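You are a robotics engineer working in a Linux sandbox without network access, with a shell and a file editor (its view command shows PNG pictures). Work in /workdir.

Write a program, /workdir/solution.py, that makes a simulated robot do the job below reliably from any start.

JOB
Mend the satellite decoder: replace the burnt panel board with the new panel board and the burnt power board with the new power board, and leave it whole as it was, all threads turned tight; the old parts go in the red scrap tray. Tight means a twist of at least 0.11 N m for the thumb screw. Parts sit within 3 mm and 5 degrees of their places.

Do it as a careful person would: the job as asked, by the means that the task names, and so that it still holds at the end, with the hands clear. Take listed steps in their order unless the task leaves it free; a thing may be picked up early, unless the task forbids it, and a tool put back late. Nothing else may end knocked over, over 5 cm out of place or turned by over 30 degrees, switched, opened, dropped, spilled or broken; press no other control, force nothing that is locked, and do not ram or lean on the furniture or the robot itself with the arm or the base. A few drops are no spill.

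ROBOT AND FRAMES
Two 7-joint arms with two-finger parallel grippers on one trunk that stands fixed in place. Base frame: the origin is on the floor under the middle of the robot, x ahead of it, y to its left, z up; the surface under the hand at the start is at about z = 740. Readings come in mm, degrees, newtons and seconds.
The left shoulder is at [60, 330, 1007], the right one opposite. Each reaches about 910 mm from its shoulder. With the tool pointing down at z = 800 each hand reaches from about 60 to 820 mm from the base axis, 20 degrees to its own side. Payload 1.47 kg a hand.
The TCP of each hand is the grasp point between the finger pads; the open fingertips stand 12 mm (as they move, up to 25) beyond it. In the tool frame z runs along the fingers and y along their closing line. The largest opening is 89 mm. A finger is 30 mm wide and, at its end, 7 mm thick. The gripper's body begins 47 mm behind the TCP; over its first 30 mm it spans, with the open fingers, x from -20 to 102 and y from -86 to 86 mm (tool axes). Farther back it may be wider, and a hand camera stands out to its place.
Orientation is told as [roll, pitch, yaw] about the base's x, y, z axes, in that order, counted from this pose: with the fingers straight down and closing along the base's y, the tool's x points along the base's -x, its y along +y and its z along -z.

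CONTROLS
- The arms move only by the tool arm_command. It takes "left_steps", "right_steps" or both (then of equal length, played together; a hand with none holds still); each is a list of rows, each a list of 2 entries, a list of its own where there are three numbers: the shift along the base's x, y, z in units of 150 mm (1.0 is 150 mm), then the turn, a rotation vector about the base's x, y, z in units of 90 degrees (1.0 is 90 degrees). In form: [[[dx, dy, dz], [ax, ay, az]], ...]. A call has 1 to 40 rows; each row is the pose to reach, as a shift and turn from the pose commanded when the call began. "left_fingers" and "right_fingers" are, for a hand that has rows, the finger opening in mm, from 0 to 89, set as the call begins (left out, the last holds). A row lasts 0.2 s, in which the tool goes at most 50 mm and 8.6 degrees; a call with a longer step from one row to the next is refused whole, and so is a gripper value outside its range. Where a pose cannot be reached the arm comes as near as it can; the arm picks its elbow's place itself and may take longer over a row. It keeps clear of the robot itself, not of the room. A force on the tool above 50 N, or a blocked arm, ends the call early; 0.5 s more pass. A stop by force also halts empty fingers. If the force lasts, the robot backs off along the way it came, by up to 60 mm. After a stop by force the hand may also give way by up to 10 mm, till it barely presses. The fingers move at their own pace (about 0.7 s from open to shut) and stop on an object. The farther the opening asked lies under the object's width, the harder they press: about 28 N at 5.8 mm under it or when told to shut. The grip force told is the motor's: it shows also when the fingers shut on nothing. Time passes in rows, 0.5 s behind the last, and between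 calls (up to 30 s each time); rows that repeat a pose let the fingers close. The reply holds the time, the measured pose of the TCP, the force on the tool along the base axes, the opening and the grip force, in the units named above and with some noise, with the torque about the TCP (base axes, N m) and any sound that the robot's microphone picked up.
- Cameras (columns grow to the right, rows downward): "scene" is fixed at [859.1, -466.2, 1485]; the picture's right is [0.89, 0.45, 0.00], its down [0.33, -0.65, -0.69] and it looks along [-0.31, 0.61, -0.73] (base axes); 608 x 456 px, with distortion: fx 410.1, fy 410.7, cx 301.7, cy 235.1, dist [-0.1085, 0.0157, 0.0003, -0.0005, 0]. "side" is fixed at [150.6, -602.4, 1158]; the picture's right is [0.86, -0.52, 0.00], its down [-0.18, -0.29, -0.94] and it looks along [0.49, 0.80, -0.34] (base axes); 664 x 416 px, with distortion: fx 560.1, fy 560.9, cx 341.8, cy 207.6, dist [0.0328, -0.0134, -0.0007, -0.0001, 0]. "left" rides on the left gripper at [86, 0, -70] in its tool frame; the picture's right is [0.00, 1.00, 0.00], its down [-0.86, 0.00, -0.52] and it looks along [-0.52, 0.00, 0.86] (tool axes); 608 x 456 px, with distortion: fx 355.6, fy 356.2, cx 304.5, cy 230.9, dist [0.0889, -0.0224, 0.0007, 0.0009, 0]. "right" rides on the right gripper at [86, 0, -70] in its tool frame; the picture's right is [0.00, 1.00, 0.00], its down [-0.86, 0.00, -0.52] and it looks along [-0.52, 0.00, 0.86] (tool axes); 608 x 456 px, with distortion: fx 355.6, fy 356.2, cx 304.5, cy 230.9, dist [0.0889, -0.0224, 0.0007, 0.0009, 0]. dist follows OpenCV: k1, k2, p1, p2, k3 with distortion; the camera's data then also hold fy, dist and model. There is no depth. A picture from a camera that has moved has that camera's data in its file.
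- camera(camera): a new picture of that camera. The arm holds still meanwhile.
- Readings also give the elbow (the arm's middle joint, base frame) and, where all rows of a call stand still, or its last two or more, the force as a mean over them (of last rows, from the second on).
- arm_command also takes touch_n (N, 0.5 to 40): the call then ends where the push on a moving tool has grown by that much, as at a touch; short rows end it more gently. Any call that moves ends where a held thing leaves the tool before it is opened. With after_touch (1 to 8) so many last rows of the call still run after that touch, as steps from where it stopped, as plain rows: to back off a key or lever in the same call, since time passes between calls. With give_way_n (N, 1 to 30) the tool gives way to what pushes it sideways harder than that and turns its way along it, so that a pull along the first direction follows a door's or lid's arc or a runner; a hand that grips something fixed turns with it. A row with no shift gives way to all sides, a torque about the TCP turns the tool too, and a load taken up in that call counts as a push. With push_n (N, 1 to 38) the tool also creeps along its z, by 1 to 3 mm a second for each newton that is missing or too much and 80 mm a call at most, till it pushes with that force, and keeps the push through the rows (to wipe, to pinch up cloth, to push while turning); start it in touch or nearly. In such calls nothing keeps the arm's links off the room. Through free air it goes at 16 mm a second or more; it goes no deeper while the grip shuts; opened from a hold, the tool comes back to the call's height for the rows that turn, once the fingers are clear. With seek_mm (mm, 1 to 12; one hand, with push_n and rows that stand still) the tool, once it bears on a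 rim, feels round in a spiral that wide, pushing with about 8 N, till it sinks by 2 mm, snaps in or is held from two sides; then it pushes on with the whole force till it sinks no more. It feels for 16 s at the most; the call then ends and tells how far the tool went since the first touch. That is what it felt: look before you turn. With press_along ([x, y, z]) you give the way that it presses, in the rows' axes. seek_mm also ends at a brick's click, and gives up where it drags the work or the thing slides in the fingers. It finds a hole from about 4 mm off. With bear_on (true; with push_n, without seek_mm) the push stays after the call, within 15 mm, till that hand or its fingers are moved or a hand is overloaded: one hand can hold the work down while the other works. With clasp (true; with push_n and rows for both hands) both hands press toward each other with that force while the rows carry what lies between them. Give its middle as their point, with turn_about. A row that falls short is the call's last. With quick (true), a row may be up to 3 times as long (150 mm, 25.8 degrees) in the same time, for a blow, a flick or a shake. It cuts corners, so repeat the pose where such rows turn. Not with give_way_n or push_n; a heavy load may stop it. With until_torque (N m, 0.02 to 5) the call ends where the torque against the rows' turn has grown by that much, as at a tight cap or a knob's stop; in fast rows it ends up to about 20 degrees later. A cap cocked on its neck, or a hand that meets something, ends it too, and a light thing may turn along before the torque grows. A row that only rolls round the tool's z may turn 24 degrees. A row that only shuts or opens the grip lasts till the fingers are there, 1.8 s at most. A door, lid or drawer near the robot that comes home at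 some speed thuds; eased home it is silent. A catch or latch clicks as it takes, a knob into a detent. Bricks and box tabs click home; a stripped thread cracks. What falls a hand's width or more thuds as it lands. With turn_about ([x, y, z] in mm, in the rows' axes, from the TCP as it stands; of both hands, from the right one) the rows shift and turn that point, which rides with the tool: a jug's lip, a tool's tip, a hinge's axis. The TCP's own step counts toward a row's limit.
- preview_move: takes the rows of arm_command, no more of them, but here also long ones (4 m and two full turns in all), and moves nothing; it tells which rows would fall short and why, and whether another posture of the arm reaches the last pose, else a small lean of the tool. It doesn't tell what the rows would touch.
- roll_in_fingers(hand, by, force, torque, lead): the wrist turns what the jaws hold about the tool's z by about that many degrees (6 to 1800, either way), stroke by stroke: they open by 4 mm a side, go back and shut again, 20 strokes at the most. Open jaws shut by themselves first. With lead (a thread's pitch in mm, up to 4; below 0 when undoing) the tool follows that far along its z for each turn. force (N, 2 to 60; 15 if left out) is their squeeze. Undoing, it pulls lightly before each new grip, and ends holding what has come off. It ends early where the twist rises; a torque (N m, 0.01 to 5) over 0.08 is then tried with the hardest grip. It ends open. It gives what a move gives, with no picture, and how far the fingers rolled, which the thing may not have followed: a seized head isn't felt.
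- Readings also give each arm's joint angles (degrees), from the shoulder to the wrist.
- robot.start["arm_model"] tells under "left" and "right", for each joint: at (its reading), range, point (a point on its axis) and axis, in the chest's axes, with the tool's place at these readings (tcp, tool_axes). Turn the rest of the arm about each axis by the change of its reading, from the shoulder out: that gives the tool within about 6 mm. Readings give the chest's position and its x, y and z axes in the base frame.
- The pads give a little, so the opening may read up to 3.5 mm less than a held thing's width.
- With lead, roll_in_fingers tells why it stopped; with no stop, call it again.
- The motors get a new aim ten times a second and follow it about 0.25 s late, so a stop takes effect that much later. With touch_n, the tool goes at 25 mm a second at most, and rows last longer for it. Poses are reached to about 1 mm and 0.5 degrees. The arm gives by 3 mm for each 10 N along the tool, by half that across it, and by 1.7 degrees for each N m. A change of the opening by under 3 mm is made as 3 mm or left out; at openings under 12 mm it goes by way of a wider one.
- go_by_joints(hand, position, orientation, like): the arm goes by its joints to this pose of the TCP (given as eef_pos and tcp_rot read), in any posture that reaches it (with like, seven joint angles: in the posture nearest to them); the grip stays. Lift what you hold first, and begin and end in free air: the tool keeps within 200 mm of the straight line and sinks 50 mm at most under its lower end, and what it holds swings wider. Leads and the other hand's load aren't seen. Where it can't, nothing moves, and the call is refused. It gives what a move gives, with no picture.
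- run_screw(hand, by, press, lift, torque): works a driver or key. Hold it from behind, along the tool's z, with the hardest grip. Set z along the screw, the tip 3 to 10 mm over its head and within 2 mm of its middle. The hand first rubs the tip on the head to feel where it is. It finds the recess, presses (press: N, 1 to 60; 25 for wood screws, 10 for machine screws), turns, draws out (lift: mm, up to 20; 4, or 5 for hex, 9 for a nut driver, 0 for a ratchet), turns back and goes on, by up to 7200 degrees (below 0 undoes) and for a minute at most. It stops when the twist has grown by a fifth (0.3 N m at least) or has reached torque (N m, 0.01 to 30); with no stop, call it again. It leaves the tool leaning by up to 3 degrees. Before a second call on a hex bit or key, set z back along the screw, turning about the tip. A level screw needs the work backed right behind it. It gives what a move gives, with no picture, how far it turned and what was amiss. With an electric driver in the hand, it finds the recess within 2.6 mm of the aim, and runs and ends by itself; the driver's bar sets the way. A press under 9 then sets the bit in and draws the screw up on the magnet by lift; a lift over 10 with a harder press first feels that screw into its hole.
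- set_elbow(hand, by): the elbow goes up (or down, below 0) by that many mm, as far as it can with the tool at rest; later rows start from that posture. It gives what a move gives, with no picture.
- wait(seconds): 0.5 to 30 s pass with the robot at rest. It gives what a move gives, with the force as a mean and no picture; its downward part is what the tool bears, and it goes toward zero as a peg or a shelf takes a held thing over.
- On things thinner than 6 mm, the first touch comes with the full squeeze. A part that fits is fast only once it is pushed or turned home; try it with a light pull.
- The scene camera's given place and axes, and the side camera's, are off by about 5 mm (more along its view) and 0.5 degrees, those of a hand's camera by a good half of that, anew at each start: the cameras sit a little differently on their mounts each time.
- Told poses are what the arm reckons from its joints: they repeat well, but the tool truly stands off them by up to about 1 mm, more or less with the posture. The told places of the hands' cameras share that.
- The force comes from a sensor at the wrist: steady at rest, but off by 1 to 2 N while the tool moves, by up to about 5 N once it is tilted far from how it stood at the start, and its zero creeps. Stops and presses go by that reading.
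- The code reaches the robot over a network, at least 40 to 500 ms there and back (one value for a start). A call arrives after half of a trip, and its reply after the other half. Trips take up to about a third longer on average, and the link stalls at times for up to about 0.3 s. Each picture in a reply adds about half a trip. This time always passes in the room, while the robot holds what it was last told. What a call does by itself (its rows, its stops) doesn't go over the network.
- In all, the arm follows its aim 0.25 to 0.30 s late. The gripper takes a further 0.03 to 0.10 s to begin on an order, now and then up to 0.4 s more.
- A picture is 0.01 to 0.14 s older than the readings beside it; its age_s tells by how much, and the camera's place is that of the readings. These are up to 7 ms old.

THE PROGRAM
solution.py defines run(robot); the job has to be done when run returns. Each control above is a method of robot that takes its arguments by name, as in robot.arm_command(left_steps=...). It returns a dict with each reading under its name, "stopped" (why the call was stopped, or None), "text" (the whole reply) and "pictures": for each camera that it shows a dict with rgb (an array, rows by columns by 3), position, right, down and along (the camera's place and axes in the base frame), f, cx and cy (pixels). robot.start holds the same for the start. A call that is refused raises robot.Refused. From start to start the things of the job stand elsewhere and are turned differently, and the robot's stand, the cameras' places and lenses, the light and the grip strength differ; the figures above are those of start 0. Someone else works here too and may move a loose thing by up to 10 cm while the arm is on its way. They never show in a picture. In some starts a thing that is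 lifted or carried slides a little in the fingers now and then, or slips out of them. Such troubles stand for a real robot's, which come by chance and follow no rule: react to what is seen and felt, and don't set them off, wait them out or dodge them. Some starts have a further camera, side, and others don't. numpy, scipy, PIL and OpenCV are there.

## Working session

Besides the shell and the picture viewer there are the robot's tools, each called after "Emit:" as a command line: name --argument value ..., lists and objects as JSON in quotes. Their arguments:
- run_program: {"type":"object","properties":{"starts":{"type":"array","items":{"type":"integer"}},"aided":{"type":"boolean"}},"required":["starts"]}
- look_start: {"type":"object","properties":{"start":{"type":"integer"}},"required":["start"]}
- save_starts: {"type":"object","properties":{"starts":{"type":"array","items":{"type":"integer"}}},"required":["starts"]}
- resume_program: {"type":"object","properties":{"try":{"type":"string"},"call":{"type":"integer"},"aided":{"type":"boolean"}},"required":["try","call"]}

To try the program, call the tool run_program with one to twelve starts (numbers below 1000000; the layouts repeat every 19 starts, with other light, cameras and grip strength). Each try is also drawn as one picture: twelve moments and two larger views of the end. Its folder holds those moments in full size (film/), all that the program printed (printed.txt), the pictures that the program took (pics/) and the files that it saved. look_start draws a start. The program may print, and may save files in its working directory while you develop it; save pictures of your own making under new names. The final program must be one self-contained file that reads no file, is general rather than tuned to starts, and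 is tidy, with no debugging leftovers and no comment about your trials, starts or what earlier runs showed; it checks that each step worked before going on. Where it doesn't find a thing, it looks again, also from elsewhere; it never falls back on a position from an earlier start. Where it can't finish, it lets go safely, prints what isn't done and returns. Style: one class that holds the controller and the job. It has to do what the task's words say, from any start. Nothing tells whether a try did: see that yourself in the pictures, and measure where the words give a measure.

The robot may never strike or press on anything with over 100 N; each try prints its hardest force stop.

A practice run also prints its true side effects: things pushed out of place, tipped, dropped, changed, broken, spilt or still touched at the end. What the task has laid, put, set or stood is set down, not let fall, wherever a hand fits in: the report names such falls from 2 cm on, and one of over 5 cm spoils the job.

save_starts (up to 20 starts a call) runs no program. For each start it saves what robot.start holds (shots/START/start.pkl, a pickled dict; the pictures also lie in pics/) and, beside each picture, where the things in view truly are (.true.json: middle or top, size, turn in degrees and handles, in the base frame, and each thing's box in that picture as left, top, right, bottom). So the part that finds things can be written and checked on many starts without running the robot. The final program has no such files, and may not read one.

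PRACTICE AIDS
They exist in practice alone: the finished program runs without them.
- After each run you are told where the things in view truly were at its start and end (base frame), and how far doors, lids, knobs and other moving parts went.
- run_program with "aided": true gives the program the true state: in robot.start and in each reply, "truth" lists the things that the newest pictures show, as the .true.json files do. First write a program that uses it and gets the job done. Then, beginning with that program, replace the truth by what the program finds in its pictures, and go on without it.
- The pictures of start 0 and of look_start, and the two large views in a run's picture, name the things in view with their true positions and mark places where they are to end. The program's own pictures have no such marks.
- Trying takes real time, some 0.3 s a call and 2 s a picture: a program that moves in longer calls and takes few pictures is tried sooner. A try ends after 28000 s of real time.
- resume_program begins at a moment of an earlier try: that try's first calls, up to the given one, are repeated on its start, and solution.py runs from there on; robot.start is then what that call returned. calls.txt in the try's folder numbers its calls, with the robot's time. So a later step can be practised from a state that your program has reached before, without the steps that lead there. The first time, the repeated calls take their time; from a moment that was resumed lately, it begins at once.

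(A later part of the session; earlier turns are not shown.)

```bash
cd /workdir && sed -n 520,900p src/d_job.py
```

```text
        if item is self.cover:
            self.carry_cover(hand, self.case.pose @ shift(y=BEHIND))
            self.look(watcher, apply(self.case.pose, (-100, 60, 30)), 350, [-70, -80], [22])
            for places in SLIDE_ON:
                self.measure_held(hand)
                self.slide_cover(hand, places)
        else:
            self.carry_along(hand)
            self.carry(hand, self.case.pose @ item.seat)
            self.look(watcher, apply(self.case.pose @ item.seat, (0, 0, 20)), 350,
                      [180 + SIDE[watcher] * yaw for yaw in (45, 60)], [33])
            self.measure_held(hand)

    def seat(self, hand):
        """Put the held part into its place in the decoder, while the other hand watches."""
        item = self.held[hand]
        self.line_up(hand)
        for aside in ((0, 0), (0, 0), (0.8, 0.8), (-0.8, 0.8), (0.8, -0.8), (-0.8, -0.8)):
            self.move(hand, self.case.pose @ shift(z=item.entry + 7) @ item.seat @ inverse(item.in_hand), pace=15)
            self.measure_held(hand)
            goal = self.case.pose @ shift(*aside) @ item.seat @ inverse(item.in_hand)
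            if item is self.cover:  # a screw that comes down beside its thread topples out of the cover
                height = self.lower(hand, self.true_up(hand, goal), 3.5, pace=0.5)
            else:
                height = self.lower(hand, goal, 3.5)
            self.check_hold(hand)
            if (height < item.entry + 2 and self.snap_in(hand)) if item is self.plug else height < 2.7:
                break
            self.move(hand, shift(z=item.entry + 12 - height) @ self.tool(hand), pace=8)
        else:
            raise RuntimeError(f"the {item.name} does not go in")
        self.let_go(hand)
        self.measure(hand, item, model(item.shape, self.case.pose @ item.seat, SETTLED))
        require(self.in_place(item), f"the {item.name} does not sit right")
        self.set_inside(item, True)

    def hand_over(self, giver):
        """Pick up the new panel board and pass it to the other hand, which takes it by its top."""
        item, taker = self.new_panel, OTHER[giver]
        flat, face = abs(item.pose[2, 1]) > 0.9 and item.pose[2, 3] < TABLE + 13, 0 if item.pose[2, 1] > 0 else 180
        poses = [floating(item, on_table(420, 170, yaw) @ turn(x=45) @ turn(z=face), 62) for yaw in range(-60, 61, 15)]
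        self.pick(giver, item, poses)
        edges = item.grip
        top = next((grip for grip in item.grips[:6]  # one that leaves room between the two hands
                    if ((inverse(edges.pose) @ grip.pose)[0, ::3] < (0, -43)).all()), None)
        require(flat and top, f"the {item.name} has to be laid down and gripped anew")
        self.carry(giver, min(poses, key=lambda pose: self.strain(giver, pose @ edges.pose) + self.strain(
            taker, pose @ top.pose, self.case.pose @ item.seat @ top.pose)))
        self.set_fingers(taker, 24)
        self.travel(taker, item.pose @ top.pose @ shift(z=-90))
        views = [self.view(taker), self.view(giver)]
        views[1].slack = OTHER_ARM
        thing = model(item.shape, item.pose, np.add(PINCHED, 1), self.tool(giver))
        fit(views, [thing, *[model(gripper(self.opening(hand)), self.tool(hand)) for hand in HANDS]], REACHES[2:])
        require(thing.score > SEEN, f"the {item.name} has shifted in the fingers")
        item.pose = thing.pose
        self.move(taker, item.pose @ top.pose @ shift(z=-20), pace=20)
        require(self.feel(taker, item.pose @ top.pose, 5) < 3, f"the fingers have run into the {item.name}")
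        self.set_fingers(taker, top.shut)
        require(abs(self.opening(taker) - top.width) < 1.6, f"the {taker} hand has missed the {item.name}'s edge")
        self.held[taker], item.grip, item.in_hand = self.held.pop(giver), top, inverse(top.pose)
        self.set_fingers(giver, edges.opening)
        self.move(giver, self.tool(giver) @ shift(z=-80))
        self.park(giver)
        self.check_hold(taker)

    # ------------------------------------------------------------ the thumb screws

    def reach_screw(self, hand, hole, way):
        """Put the open fingers round a screw's head, with the wrist wound up for a stroke."""
        self.park(OTHER[hand])
        self.find(hand, self.case)
        grip = (*hole, SCREW_TOP + 14)
        wound = turn(z=bearing_of(self.arms[hand], apply(self.case.pose, grip)) + 180 - way * STROKE / 2) @ DOWN
        self.travel(hand, shift(*apply(self.case.pose, grip) + (0, 0, 130)) @ wound)
        self.confirm(hand, self.case)
        goal = shift(*apply(self.case.pose, grip)) @ wound
        self.move(hand, shift(z=24) @ goal, 28, pace=30)
        require(self.feel(hand, goal, 4) < 3, "something is in the way of the fingers at the screw")

    def stroke(self, hand, way, fingers, **options):
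        """Set the fingers, then turn along the thread: 1 undoes, -1 does up."""
        shares = way * np.clip(np.arange(-3, 15) / 14, 0, 1)
        stopped = self.command(hand, [((0, 0, k * PITCH * STROKE / 360), (0, 0, k * STROKE)) for k in shares],
                               fingers, **options)
        require(options or not stopped, stopped)
        require(fingers or abs(self.opening(hand) - 16) < 3, "the screw's head is not between the fingers")
        return stopped

    def unscrew(self, hand, hole):
        """Undo a screw and leave it standing in the cover's hole."""
        self.reach_screw(hand, hole, 1)
        if not self.strokes_left[hole]:  # one that has dropped back into its thread needs a turn inward first
            self.stroke(hand, 1, 28)
            self.stroke(hand, -1, 0)
            self.strokes_left[hole] = 2
        while self.strokes_left[hole]:
            self.stroke(hand, 1, 0)
            self.strokes_left[hole] -= 1
            if self.strokes_left[hole]:
                self.stroke(hand, -1, 28)
        self.set_fingers(hand, 28)

    def roll(self, hand, by, torque):
        """Do up a screw with the hardest grip; returns whether the twist has risen to this torque."""
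        self.reading = self.robot.roll_in_fingers(hand=hand, by=by, torque=torque, lead=PITCH)
        return "rose to the torque" in self.reading["text"]

    def supports(self):
        """Models of what a stray screw can lie on, besides the table."""
        return [model(shape(*COVER.boxes[:4]), self.case.pose), model(TRAY, self.tray.pose)]

    def spot_screw(self, hand, point):
        """Look straight down for a screw near a point; is it there?"""
        self.park(OTHER[hand])
        if not self.look(hand, point, 250, leans=[-21]):
            return False
        self.screw.view = self.view(hand)
        self.screw.pose = recognise_screw(self.screw.view, point, self.supports())
        return self.screw.pose is not None

    def in_a_hole(self):
        screw = inverse(self.case.pose) @ self.screw.pose
        return screw[2, 0] > 0.5 and length(screw[:2, 3] - HOLES, axis=1).min() < 6

    def find_screw(self):
        """Search for a screw that has jumped out of the cover; returns the hand that has seen it."""
        taken = [area(board.shape, board.pose, 6) for board in self.boards if not board.inside]
        for point in islice(glints(self.survey(), self.supports(), np.any(taken, 0)), 5):
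            hand = HANDS[int(point[1] < 0)]
            if self.spot_screw(hand, point) and not self.in_a_hole():
                return hand
        return None

    def take_screw(self, hand):
        """Lay the stray screw out on a free part of the table, then take its head from behind."""
        screw, grip = self.screw, self.screw.grips[-1]
        ready = on_table(500, 250 * SIDE[hand], -90 * SIDE[hand])
        spot = self.free_spot(hand, part("room", shape(("any", -130, 30, -60, 60, 0, 1))), ready, 15, 250)
        spot = floating(screw, spot @ turn(y=-15), 0)  # tip up, so that it cannot come to rest on its tip
        self.pick(hand, screw, [spot])
        require(screw.grip.pose[1, 1] ** 2 > 0.99 > screw.pose[2, 0], "the screw has to be laid down and gripped anew")
        self.carry(hand, spot)
        self.set_down(hand, spot)
        require(self.spot_screw(hand, spot[:3, 3]) and close(screw.pose, spot, 25, 35), "the screw has rolled away")
        goal = screw.pose @ grip.pose
        self.travel(hand, at_least(HOVER, goal))
        self.move(hand, shift(z=30) @ goal, grip.opening, pace=20)
        require(self.feel(hand, goal, 3) < 3, "something is in the way of the fingers at the screw")
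        self.take_hold(hand, screw, grip)

    def set_screw_in(self, hand, hole):
        """Turn the held screw upright, feel its tip into a hole of the cover and leave it standing there."""
        goals = [shift(*hole, SCREW_TOP) @ turn(z=yaw) @ turn(y=90) @ inverse(self.screw.in_hand)
                 for yaw in range(0, 360, 45)]
        goal = min(goals, key=lambda goal: self.strain(hand, self.case.pose @ goal) - length(goal[:2, 3]) / 2)
        self.travel(hand, at_least(HOVER + 30, self.case.pose @ goal))
        self.confirm(hand, self.case)
        heights = []
        for aside in [(0, -8), *sorted(product(np.linspace(-3, 3, 5), repeat=2), key=length)]:
            self.move(hand, self.case.pose @ shift(*aside, 8) @ goal, pace=15)
            heights.append(self.lower(hand, self.case.pose @ shift(*aside) @ goal, 2.5, pace=1))
            self.check_hold(hand)
            if heights[-1] < heights[0] - 1.3:
                return self.let_go(hand)
        raise RuntimeError("the screw does not go into its hole")

    def tighten(self, hole, hand="right"):
        self.find(hand, self.case)
        if not (self.spot_screw(hand, apply(self.case.pose, (*hole, SCREW_TOP))) and self.in_a_hole()):
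            finder = self.find_screw()
            if finder:
                self.take_screw(finder)
                self.set_screw_in(finder, hole)
        self.reach_screw(hand, hole, -1)
        for _ in range(9):
            if self.stroke(hand, -1, 0, until_torque=0.08):
                break
            self.stroke(hand, 1, 28)
        require(any(self.roll(hand, 720, TIGHT) for _ in range(3)), "the screw has not come tight")
        self.roll(hand, 60, FIRM)

    # ------------------------------------------------------------ the steps

    def look_round(self):
        views = self.survey()
        for item in (self.case, self.tray, self.new_panel, self.new_power):
            item.pose = next(iter(self.candidates(views, item)), None)
        require(self.case.pose is not None, "no decoder is to be seen")

    def move_decoder(self, wanted, *leeway):
        hand = min(HANDS, key=lambda hand: self.easiest_grip(hand, self.case, [wanted])[0])
        self.calibrate(hand)
        self.find(hand, self.case)
        if self.home is None:
            self.home = self.case.pose
        goal = self.free_spot(hand, self.case, wanted, *leeway)
        self.pick(hand, self.case, [goal])
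        self.carry(hand, goal)
        self.set_down(hand, goal)
        self.find(hand, self.case)
        require(close(self.case.pose, goal, 8, 5), "the decoder does not stand where it was put")

    def fetch_decoder(self):
        self.move_decoder(BENCH, 45, 150, shape(*DECODER.boxes, *repainted(COVER, "any", (0, BEHIND, 0))))

    def return_decoder(self):
        self.survey()
        self.move_decoder(self.home, 0, 40)

    def cover_spot(self):
        return self.free_spot("right", self.cover, self.case.pose @ shift(y=BEHIND), 5, 400)

    def take_cover_off(self, hand="right"):
        self.park(OTHER[hand])
        self.find(hand, self.cover)
        if self.cover.inside:
            for hole in HOLES:
                self.unscrew(hand, hole)
        self.pick(hand, self.cover, [self.cover_spot()])
        if self.cover.inside:
            start = self.tool(hand)
            self.move(hand, shift(z=8) @ start, pace=3)
            if self.load(hand) > 3.8:
                self.lower(hand, start, 8)
                raise RuntimeError("a screw still holds the cover")
            self.set_inside(self.cover, False)
        self.carry_cover(hand, self.cover_spot())
        self.set_down(hand, self.cover_spot(), leeway=8)
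        self.case.view = None

    def pull_plug(self, hand="right"):
        helper = OTHER[hand]
        self.find(hand, self.case)
        self.find(hand, self.plug)
        spot = self.free_spot(hand, self.plug, on_table(490, -240, -90))
        self.pick_upright(hand, self.plug, spot)
        if self.plug.inside:
            press = self.case.pose @ shift(-57, 17, 37.6) @ turn(z=90) @ turn(x=-35) @ DOWN @ shift(z=-24)
            press = min((press, press @ turn(z=180)), key=lambda pose: self.strain(helper, pose))
            self.travel(helper, press @ shift(z=-100))
            self.move(helper, shift(z=12) @ press, 0, pace=20)
            require(abs(self.lower(helper, press, 5)) < 6, "the decoder is not under the hand that holds it down")
            self.move(helper, shift(z=-6) @ self.tool(helper), pace=2)
            self.take_out(hand)
            self.move(helper, shift(z=30) @ self.tool(helper) @ shift(z=-80))
            self.park(helper)
            self.carry_along(hand, -1)
        self.carry(hand, spot)
        self.set_down(hand, spot)

    def bare_floor(self, view):
        """The cells of the tray's floor on which nothing lies."""
        return area(TRAY_FLOOR, self.tray.pose) & (plan([view], "red", 4) >= 0)

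    def scrap(self, item, hand="right"):
        self.park(OTHER[hand])
        self.find(hand, self.tray)
        if item is self.old_power and item.inside and len(self.misses) > 1:  # it may have been pushed off its pins
            self.set_inside(item, False)
        self.find(hand, item)
        pose = self.where(item)
        if (np.abs(middle_of(item, inverse(self.tray.pose) @ pose)) < (85, 55, 25)).all():
            return
        bare = self.bare_floor(self.tray.view)
        lying = turn(z=-yaw_of(pose)) @ shift(*-middle_of(item, pose)) @ pose
        places = [floating(item, self.tray.pose @ shift(x, y) @ turn(z=yaw) @ lying, 4)
                  for x, y, yaw in product((-50, -20, 20, 50), (-30, 0, 30), range(0, 360, 90))]
        places = [place for place in places
                  if (np.abs(corners_of(item, inverse(self.tray.pose) @ place))[:, :2] < (88, 58)).all()]
        self.pick(hand, item, places)
        if item.inside:
            self.take_out(hand)
            self.carry_along(hand)
        place = min(places, key=lambda place: -400 * bare[area(item.shape, place, 4)].mean()
                    + self.strain(hand, shift(z=5) @ self.skimming(item, place, 30) @ inverse(item.in_hand)))
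        self.carry(hand, place)
        view, around = self.view(hand), area(item.shape, place, 40) & bare
        floor = np.insert(CELLS[around], 2, TABLE + 4, 1)
        hidden = cast(view.eye[:3, 3], floor, [model(item.shape, item.pose)])[1] < 1
        require(np.mean(self.bare_floor(view)[around] | hidden) > 0.7, "the tray is not where it was")
        self.set_down(hand, place, leeway=20)
        self.tray.view = None
        self.find(hand, self.tray)
        require(self.bare_floor(self.tray.view).sum() < bare.sum() - 60, f"the {item.name} is not in the tray")

    def put_in(self, item, hand):
        self.park(OTHER[hand])
        self.find(hand, item)
        if item.inside:
            return
        if not self.at_decoder(item, item.pose):
            if item is self.cover:
                self.case.view = None  # the cover will hide the decoder, so this hand measures it beforehand
            self.find(hand, self.case)
        if item is self.new_panel:
            self.hand_over(hand)
            self.seat(OTHER[hand])
        else:
            self.pick_upright(hand, item, self.case.pose @ item.seat)
            self.seat(hand)

    def clear_hands(self):
        """Put down what the hands hold, draw them back, and take no thing's place for granted any more."""
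        for hand in sorted(HANDS, key=lambda hand: hand in self.held):
            item = self.held.get(hand)
            if item is None:
                self.set_fingers(hand, min(self.opening(hand) + 14, 89))
                if self.tool(hand)[2, 3] < HOVER - 5:
                    self.move(hand, self.tool(hand) @ shift(z=-60))
            elif item.inside or not self.has_hold(hand):
                self.let_go(hand)
            elif item is self.cover:
                self.carry_cover(hand, self.cover_spot())
                self.set_down(hand, self.cover_spot(), leeway=np.inf)
            else:
                self.lay_aside(hand)
            self.park(hand)
        for item in self.parts:
            item.view = None

    def steps(self):
        return [("find the decoder", self.look_round),
                ("bring the decoder within reach of both hands", self.fetch_decoder),
                *[(f"set up the {hand} camera", self.calibrate, hand) for hand in HANDS],
                ("take the cover off", self.take_cover_off),
                ("pull the link plug", self.pull_plug),
                ("put the burnt panel board in the tray", self.scrap, self.old_panel),
                ("fit the new panel board", self.put_in, self.new_panel, "left"),
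                ("put the link plug back", self.put_in, self.plug, "right"),
                ("put the burnt power board in the tray", self.scrap, self.old_power),
                ("fit the new power board", self.put_in, self.new_power, "left"),
                ("put the cover back", self.put_in, self.cover, "right"),
                *[(f"tighten thumb screw {number}", self.tighten, hole) for number, hole in enumerate(HOLES, 1)],
                ("put the decoder back where it stood", self.return_decoder),
                ("draw the hands clear", self.clear_hands)]

    def attempt(self, name, action, *arguments):
        try:
            action(*arguments)
            return True
        except (RuntimeError, ValueError, self.robot.Refused) as trouble:
            print(f"Trying to {name}: {trouble}")
            return False

    def mend(self):
        steps = self.steps()
        for done, step in enumerate(steps):
            for _ in range(12):
                if self.attempt(*step):
                    break
                for _ in range(3):
                    if self.attempt("draw the hands clear", self.clear_hands):
                        break
            else:
                print("Not done:", "; ".join(name for name, *_ in steps[done:]))
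                return
        print("The decoder is mended.")


def run(robot):
    Mender(robot).mend()
```

```bash
cd /workdir && ls runs/081_start175 | grep -v 'pkl' | head -20; ls runs/081_start175/film; W=150 dev/lg 081_start175 270 380 'swing|look>|rise|pic' | head -90
```

```text
calls.txt
film
film.png
log.txt
pics
printed.txt
solution.py
00_0s.png
01_36s.png
02_76s.png
03_117s.png
04_173s.png
05_244s.png
06_387s.png
07_534s.png
08_703s.png
09_825s.png
10_969s.png
11_1131s.png
 fit measure 0.75 [428.8 -18.5 797.8] yaw -89.3 tilt [-0.3 -0.2] moved [ 0. -0. 0.2] [-0.4 0.1 0.1]
 fit measure 0.91 [449.8 22. 740.8] yaw -89.6 tilt [-0. 0.2] moved [-0.5 -0.1 -0.7] [-0. 0.1 0. ]
 rel [ 40.2 -21.3 57.1] yaw 0.3 tilt [-0.3 -0.4]
272 t628 seat>move r 426.0 -18.2 813.3 | 0 0 -180 F 0.3 0.4 0.7 Tz 0.0 w 24.0 25 q 22 47 
 T link plug [(418, -19, 790, -90, 1)]
 fit measure 0.81 [428.5 -18.1 779.1] yaw -89.8 tilt [-0.7 0.3] moved [-0. 0.3 0.2] [-0.8 0.1 0.1]
 fit measure 0.91 [449.5 21.7 740.5] yaw -89.6 tilt [-0. 0.3] moved [ 0.3 -0.3 -0.3] [-0. 0.1 -0. ]
 rel [ 39.6 -21.3 38.8] yaw -0.2 tilt [-0.7 0. ]
275 t630 seat>lower r 425.9 -18.4 804.0 | 0 1 -179 F -1.5 0.1 1.5 Tz 0.0 w 24.0 25 q 21 48 TOUCH
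 T decoder base [(452, 21, 763, -89, 0)]
 T new panel board [(401, 21, 765, -89, 4)]
 T link plug [(418, -19, 780, -89, 2)]
 T burnt power board [(468, 77, 766, -89, 0)]
276 t638 snap_in>lower r 426.1 -17.8 795.8 | 0 1 -180 F -0.6 0.1 2.6 Tz -0.01 w 24.0 25 q 21 49 TOUCH heard: snap
 T new panel board [(401, 21, 765, -89, 3)]
 T link plug [(418, -19, 772, -89, 1)]
277 t639 snap_in>lower r 426.1 -17.8 795.8 | 0 1 -179 F 0.3 0.5 0.8 Tz 0.0 w 24.0 25 q 21 49 TOUCH
278 t640 let_go>set_fingers r 426.1 -17.9 795.7 | 0 1 -179 F 0.2 0.1 0.8 Tz -0.01 w 36.0 0 q 21 49 
 T link plug [(418, -19, 773, -89, 1)]
 fit measure 1.00 [428.6 -18.2 762.7] yaw -89.6 tilt [-0. 0.3] moved [-0.1 -0.2 -0.1] [-0. 0. 0.]
 fit measure 0.91 [449.4 21.6 740.4] yaw -89.5 tilt [-0. 0.2] moved [ 0.1 -0.2 -0. ] [ 0. -0. 0.1]
 rel [ 39.6 -21.1 22.4] yaw -0.1 tilt [-0. 0.]
===== put the burnt power board in the tray 281
 fit confirm 0.95 [449.8 21.7 740.6] yaw -89.5 tilt [-0.1 0.2] moved [-0.1 0.4 0.1] [-0. -0. -0.]
 T burnt power board [(468, 77, 766, -90, 0)]
288 t656 take_out>move r 467.6 76.8 806.2 | 0 0 -179 F 0.6 0.2 0.0 Tz -0.01 w 24.0 25 q 1 45 
 T burnt power board [(468, 76, 778, -90, 0)]
289 t658 carry>move r 467.4 77.0 835.6 | 0 0 -179 F 0.3 0.1 -0.2 Tz 0.0 w 24.0 25 q 1 45 
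 T burnt power board [(468, 77, 807, -90, 0)]
290 t663 carry_along>carry r 469.2 -153.9 836.0 | 0 0 -180 F 0.4 0.6 0.0 Tz 0.0 w 24.0 25 q -5 22 
 T burnt power board [(469, -154, 807, -90, 0)]
 T burnt power board [(469, -155, 860, -90, 0)]
 T burnt power board [(672, -174, 768, 47, 18)]
!!!!! 292 RuntimeError('stopped (right hand): the held thing left the tool; the commanded pose is now the measured one')
===== draw the hands clear 292
293 t668 clear_hands>set_fingers l 471.6 391.9 1107.2 | 0 18 45 F 0.2 -0.3 -0.2 Tz -0.02 w 88.8 0 q 0 -148 
 T burnt power board [(673, -174, 768, 47, 18)]
294 t670 let_go>set_fingers r 643.9 -164.8 915.4 | 0 -1 -53 F 0.4 0.5 0.2 Tz -0.01 w 36.0 0 q -1 -111 
===== put the burnt power board in the tray 295
 recognise scrap tray 1 1s 0.93 0.00 [ 699.6 -208.4 740. ] yaw -90.0 tilt [ 0. -0.]
 recognise burnt power board 3 7s 0.77 0.30 [ 649.8 -220.4 740. ] yaw -93.3 tilt [-0. 0.]
 recognise burnt power board 3 5s 0.66 0.28 [ 645.8 -220.8 753.7] yaw -90.5 tilt [-12.4 -1.1]
===== fit the new power board 310
 recognise new power board 1 0s 0.95 0.36 [424.4 365.4 740. ] yaw -24.0 tilt [0. 0.]
 recognise decoder 1 1s 1.00 0.36 [451.5 20. 740.5] yaw -89.4 tilt [-0.1 0.2]
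 fit confirm 0.94 [424. 365. 741.9] yaw -24.0 tilt [ 0.6 -0.1] moved [-0.2 -0.6 1.9] [ 0.6 -0.1 -0. ]
 fit confirm 0.95 [423.8 365. 741.8] yaw -24.1 tilt [ 0.6 -0.1] moved [-0.2 0. -0. ] [ 0. -0. -0.]
321 t730 carry>move l 423.1 364.8 806.2 | 0 -1 66 F 0.2 -0.6 -0.8 Tz 0.0 w 24.0 25 q -1 -118 
 T new power board [(423, 366, 776, -24, 0)]
322 t734 carry_along>carry l 467.9 205.0 805.6 | 0 0 1 F 0.6 -0.7 -0.7 Tz 0.01 w 24.0 25 q 11 -161 
 T new power board [(468, 206, 776, -89, 1)]
323 t739 line_up>carry l 469.1 75.2 837.4 | 1 0 1 F 0.5 -0.7 -0.5 Tz 0.01 w 24.0 25 q 17 -143 
 T new power board [(469, 76, 807, -89, 1)]
 T new power board [(470, 76, 807, -89, 1)]
 T new power board [(469, 76, 807, -89, 1)]
 fit measure 0.94 [469.6 75.3 797.2] yaw -89.2 tilt [-0.7 0.6] moved [ 0.5 0.4 -0.4] [-0.8 -0. 0.1]
 fit measure 0.91 [451.2 19.9 740.6] yaw -89.5 tilt [-0. 0.2] moved [ 0.2 -0.3 0. ] [ 0. 0. -0.1]
 rel [-55.5 18.9 56.4] yaw 0.3 tilt [-0.6 0.3]
327 t746 seat>move l 467.9 75.0 808.3 | 0 0 1 F 0.6 -0.7 -0.7 Tz 0.01 w 24.0 24 q 16 -141 
 T new power board [(469, 76, 779, -89, 0)]
 fit measure 1.00 [468.5 74.7 768.2] yaw -89.2 tilt [-0.2 0.2] moved [-0. -0.1 0.1] [0.1 0.1 0.1]
 fit measure 0.93 [451.2 19.6 740.1] yaw -89.5 tilt [-0.1 0.2] moved [ 0.3 -0. -0.5] [-0. -0. -0.]
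 rel [-55.1 17.8 27.9] yaw 0.3 tilt [-0.1 0. ]
330 t748 seat>lower l 468.0 75.0 800.9 | 0 -1 0 F -0.3 -0.3 -0.8 Tz 0.0 w 24.0 25 q 16 -141 TOUCH
 T new power board [(469, 76, 771, -90, 0)]
331 t749 seat>move l 468.8 74.9 813.8 | 0 -1 0 F 0.5 -0.4 -0.7 Tz 0.0 w 24.0 25 q 17 -142 
 T new power board [(469, 76, 784, -90, 0)]
332 t750 seat>move l 468.0 75.4 808.8 | 0 -1 0 F 0.8 -0.3 -0.8 Tz 0.01 w 24.0 25 q 17 -142 
 T new power board [(469, 76, 779, -90, 0)]
 fit measure 1.00 [468.9 75. 768.4] yaw -89.6 tilt [-0.4 0.3] moved [ 0. 0.2 -0.3] [-0.3 0.1 0. ]
 fit measure 0.93 [451.4 19.6 740. ] yaw -89.5 tilt [-0.1 0.2] moved [-0. 0.2 -0.1] [-0. -0. -0.1]
 rel [-55.4 17.9 28.2] yaw -0.0 tilt [-0.3 0.1]
335 t753 seat>lower l 468.3 75.0 795.9 | 0 -1 0 F 0.3 -0.7 0.4 Tz 0.04 w 24.0 25 q 16 -141 TOUCH
 T new power board [(469, 76, 766, -90, 0)]
336 t754 let_go>set_fingers l 468.3 75.0 795.9 | 0 -1 0 F 0.3 -1.0 0.0 Tz 0.01 w 36.0 0 q 16 -141 
 fit measure 0.98 [469.5 74.6 755.7] yaw -89.6 tilt [0.1 0.1] moved [0.1 0.4 0.3] [ 0.1 -0.1 -0.1]
 fit measure 0.96 [451.4 19.7 740. ] yaw -89.6 tilt [-0. 0.2] moved [-0.1 0.1 -0. ] [ 0. 0. -0.]
 rel [-54.9 18.5 15.5] yaw -0.0 tilt [ 0.1 -0.2]
===== put the cover back 339
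 recognise cover 1 1s 0.96 0.22 [623.2 23.7 730. ] yaw -89.5 tilt [-0. -0.]
 recognise decoder 1 1s 0.92 0.37 [449.8 22.1 740.5] yaw -89.3 tilt [-0. 0.2]
 fit confirm 0.96 [622.8 23.2 729.7] yaw -89.5 tilt [-0.2 -0.1] moved [ 0.4 -0.3 -0.3] [-0.2 -0.1 -0. ]
 fit confirm 1.00 [622.8 22.9 729.7] yaw -89.5 tilt [-0.2 -0.1] moved [ 0.3 -0. 0.1] [ 0. -0. -0.]
 T vented cover [(626, 22, 765, -90, 0)]
 T thumb screw [(682, 120, 780, -63, 0), (683, -76, 780, -49, 0)]
350 t776 carry_cover>slide_cover r 630.1 23.8 810.9 | 4 0 90 F 0.4 0.4 -2.0 Tz 0.0 w 40.0 25 q 2 120 
 T vented cover [(630, 23, 774, -90, 4)]
 T thumb screw [(687, 121, 785, -63, 4), (688, -75, 785, -49, 4)]
 fit measure 1.00 [624.2 24.2 739.6] yaw -89.6 tilt [-4. 0.5] moved [-0.7 -0.6 0.6] [ 0.1 0.5 -0. ]
 rel [ -0.1 174.5 -0.8] yaw -0.2 tilt [-4. 0.3]
```

View /workdir/runs/081_start175/film.png

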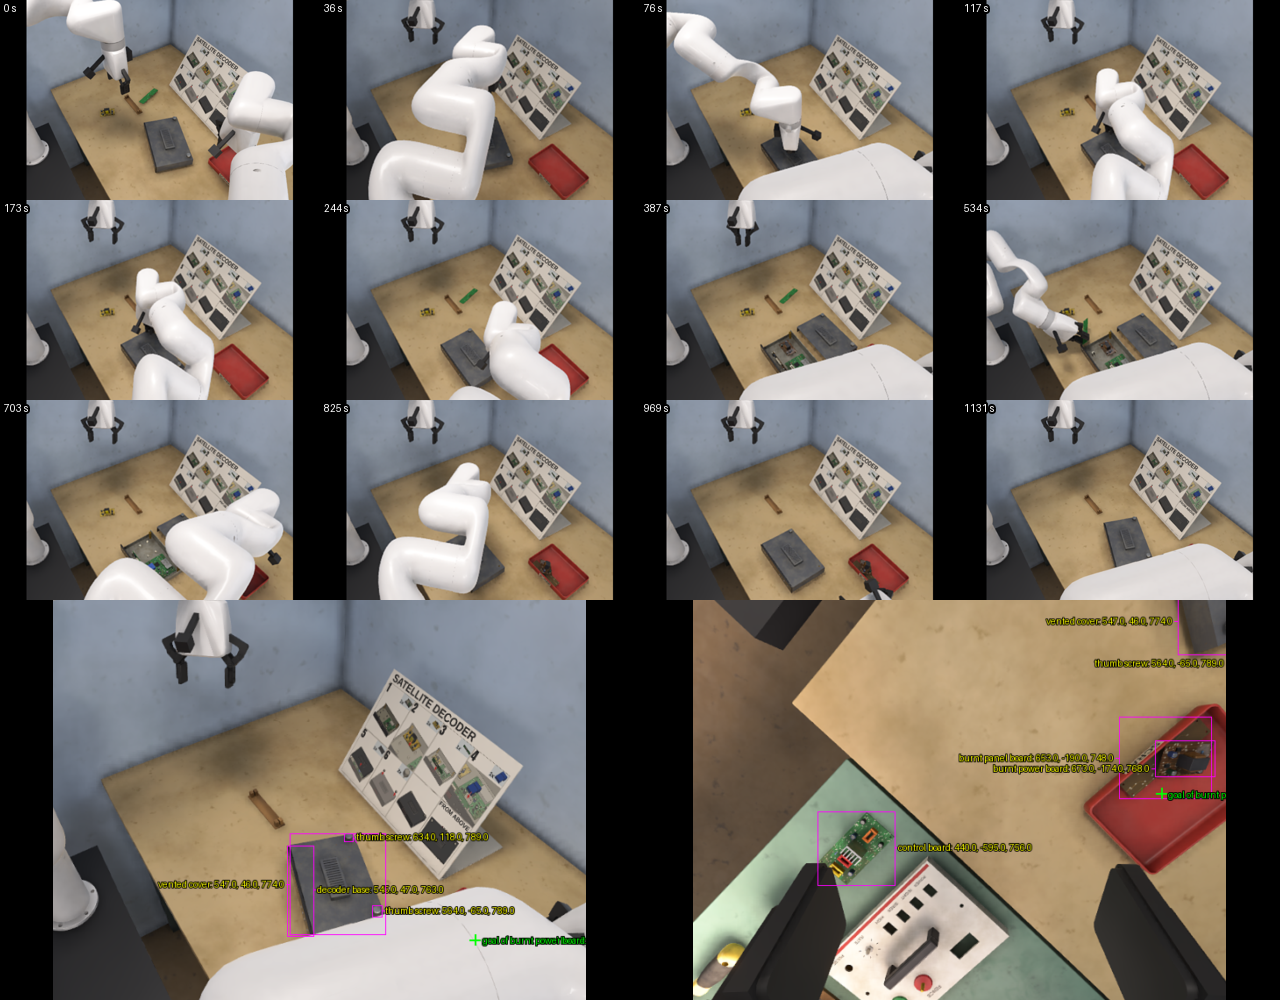

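```bash
cd /workdir && ls runs/081_start175/pics | sed -n 1,400p | tr '\n' ' ' | cut -c1-3000; grep -n "" runs/081_start175/calls.txt | sed -n 286,312p | cut -c1-200
```

```text
000_left.json 000_left.png 000_right.json 000_right.png 000_scene.json 000_scene.png 000_side.json 000_side.png 003_left.json 003_left.png 006_left.json 006_left.png 008_right.json 008_right.png 010_right.json 010_right.png 014_right.json 014_right.png 023_right.json 023_right.png 026_right.json 026_right.png 028_right.json 028_right.png 031_right.json 031_right.png 033_right.json 033_right.png 047_right.json 047_right.png 058_left.json 058_left.png 061_left.json 061_left.png 063_left.json 063_left.png 066_left.json 066_left.png 071_right.json 071_right.png 100_right.json 100_right.png 127_right.json 127_right.png 140_right.json 140_right.png 142_right.json 142_right.png 164_right.json 164_right.png 166_right.json 166_right.png 169_right.json 169_right.png 171_right.json 171_right.png 173_right.json 173_right.png 175_right.json 175_right.png 177_right.json 177_right.png 180_right.json 180_right.png 194_right.json 194_right.png 196_right.json 196_right.png 198_right.json 198_right.png 200_right.json 200_right.png 202_right.json 202_right.png 217_right.json 217_right.png 219_right.json 219_right.png 221_right.json 221_right.png 223_right.json 223_right.png 225_right.json 225_right.png 237_right.json 237_right.png 239_right.json 239_right.png 250_right.json 250_right.png 257_right.json 257_right.png 261_left.json 261_left.png 263_left.json 263_left.png 272_right.json 272_right.png 273_left.json 273_left.png 287_right.json 287_right.png 288_left.json 288_left.png 290_right.json 290_right.png 291_left.json 291_left.png 295_right.json 295_right.png 296_left.json 296_left.png 301_right.json 301_right.png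 303_right.json 303_right.png 305_right.json 305_right.png 307_right.json 307_right.png 317_right.json 317_right.png 318_left.json 318_left.png 320_right.json 320_right.png 321_left.json 321_left.png 327_right.json 327_right.png 328_left.json 328_left.png 331_right.json 331_right.png 346_right.json 346_right.png 348_right.json 348_right.png 350_right.json 350_right.png 352_right.json 352_right.png 354_right.json 354_right.png 357_right.json 357_right.png 359_right.json 359_right.png 362_left.json 362_left.png 364_left.json 364_left.png 366_left.json 366_left.png 375_left.json 375_left.png 376_right.json 376_right.png 378_left.json 378_left.png 379_right.json 379_right.png 383_left.json 383_left.png 384_right.json 384_right.png 388_left.json 388_left.png 389_right.json 389_right.png 392_right.json 392_right.png 394_right.json 394_right.png 396_right.json 396_right.png 403_right.json 403_right.png 404_left.json 404_left.png 407_right.json 407_right.png 408_left.json 408_left.png 410_right.json 410_right.png 411_left.json 411_left.png 414_right.json 414_right.png 415_left.json 415_left.png 420_right.json 420_right.png 421_left.json 421_left.png 425_right.json 425_right.png 427_right.json 427_right.png 450_right.json 450_right.png 454_left.json 454_left.png 456_left.json 456_left.png 458_right.json 458_right.png 460_right.json 460_right.png 462_left.json 462
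286:286 653.5 s arm_command
287:287 654.5 s arm_command
288:288 656.4 s arm_command
289:289 657.7 s arm_command
290:290 662.7 s arm_command
291:291 664.0 s arm_command
292:292 667.4 s go_by_joints
293:293 668.3 s arm_command
294:294 669.5 s arm_command
295:295 671.3 s go_by_joints
296:296 673.1 s go_by_joints
297:297 674.4 s arm_command
298:298 674.5 s camera
299:299 677.6 s go_by_joints
300:300 677.7 s camera
301:301 683.4 s go_by_joints
302:302 683.5 s camera
303:303 687.4 s go_by_joints
304:304 687.5 s camera
305:305 696.8 s go_by_joints
306:306 696.9 s camera
307:307 702.5 s go_by_joints
308:308 702.6 s camera
309:309 706.5 s go_by_joints
310:310 706.6 s camera
311:311 713.8 s go_by_joints
312:312 715.7 s go_by_joints
```

```bash
cd /workdir && cat runs/081_start175/printed.txt | tail -20; grep -l -i "let fall\|fell" runs/*/printed.txt | head; cat dev/rep.py; cat build.py
```

```text
The decoder is mended.
clock 1131.1 calls 487
import sys,re,glob,numpy as np
N={'cover':'vented cover','decoder':'decoder base'}
for f in sorted(sum([glob.glob(f'/workdir/runs/{r}*/log.txt') if 'start' not in r else [f'/workdir/runs/{r}/log.txt'] for r in sys.argv[1:]],[]),key=lambda f:(f.split('_start')[0],int(f.split('_start')[1].split('/')[0]))):
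    T={};out=[]
    def rel(k):
        if k not in T: return '?'
        b=T['decoder base'][0]; a=np.radians(b[3]); R=np.array([[np.cos(a),np.sin(a)],[-np.sin(a),np.cos(a)]])
        return ' '.join('(%d %d z%d y%d t%s)'%(*R@(np.array(v[:2])-b[:2]),v[2]-740,(v[3]-b[3]+180)%360-180,v[4]) for v in T[k])
    pend=None
    for l in open(f):
        m=re.match(r'\s+T (.*?) (\[.*)',l)
        if m: T[m[1]]=eval(m[2])
        if l.startswith('DROP'): pend='DROP'
        if 'left the tool' in l and not pend: pend='SLIP'
        if l.startswith('Traceback'): out.append('CRASH')
        if l.startswith('!!!!!'):
            n=l.split()[1]; t=re.sub(r'^.*?\(.|.\)$','',l.strip())
            if pend:
                it=t.split('of the ')[-1]; out.append(f'\n     {n} {pend} {it} {rel(N.get(it,it))}'+(' scr '+rel('thumb screw') if it=='cover' else '')); pend=None
            else:
                for a,b in (('the ',''),('link plug','LP'),(' has to be stood upright and gripped anew',' UP'),('new panel board','NP'),('new power board','NW'),('burnt panel board','OP'),('burnt power board','OW'),('something is in way of fingers at','BLOCK'),(' has to be laid down and gripped anew',' LAY'),(' hand has no proper hold of',' NOHOLD'),(' is not where it was',' MOVED'),(' is nowhere to be seen',' UNSEEN')): t=t.replace(a,b)
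                out.append(f'{n} {t[:50]};')
    print(f.split('/')[3],open(f.replace('log.txt','printed.txt')).read()[:22].strip(),'|',*out)
"""build.py final | dev [troubles=N] [last=K] [resume=RUN:CALL]"""
import sys,glob,base64,pickle,zlib
src=''.join(open(f).read() for f in sorted(glob.glob('/workdir/src/*.py')))
if sys.argv[1]=='dev':
    o=dict(a.split('=') for a in sys.argv[2:]); st=None; first=0
    if 'resume' in o:
        r,first=o['resume'].split(':'); s=pickle.loads(zlib.decompress(open(f'/workdir/runs/{r}/state_{first}.pkl','rb').read()))
        for p in s['parts']: p.view=None
        s['reading']={k:v for k,v in s['reading'].items() if k not in('pictures','truth')}
        st=base64.b64encode(zlib.compress(pickle.dumps(s))).decode()
    src+=f"\nTROUBLES, LAST, FIRST = {o.get('troubles',99)}, {o.get('last')}, {first}\nSTATE = {st!r}\nSEED = {o.get('seed',0)}\nDROPS = { {k.split(':')[0]:int(k.split(':')[1]) for k in o.get('drop','').split(',') if k} }\n"+open('/workdir/dev/wrap.py').read()
    if 'extra' in o: src+=open(o['extra']).read()
import dis,builtins
code=compile(src,'solution.py','exec'); G={}; import os; cwd=os.getcwd(); os.chdir('/tmp'); exec(code,G); os.chdir(cwd)
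def walk(c):
    for i in dis.get_instructions(c):
        if i.opname=='LOAD_GLOBAL' and i.argval not in G and not hasattr(builtins,i.argval) and i.argval not in('SPY','RNG'): raise SystemExit(f'UNDEFINED {i.argval} in {c.co_name}')
    for k in c.co_consts:
        if hasattr(k,'co_code'): walk(k)
walk(code); import re
for n in set(re.findall(r'self\.(\w+)\(',src)):
    if not hasattr(G['Mender'],n): raise SystemExit('UNDEFINED self.'+n)
pass; open('/workdir/solution.py','w').write(src)
```

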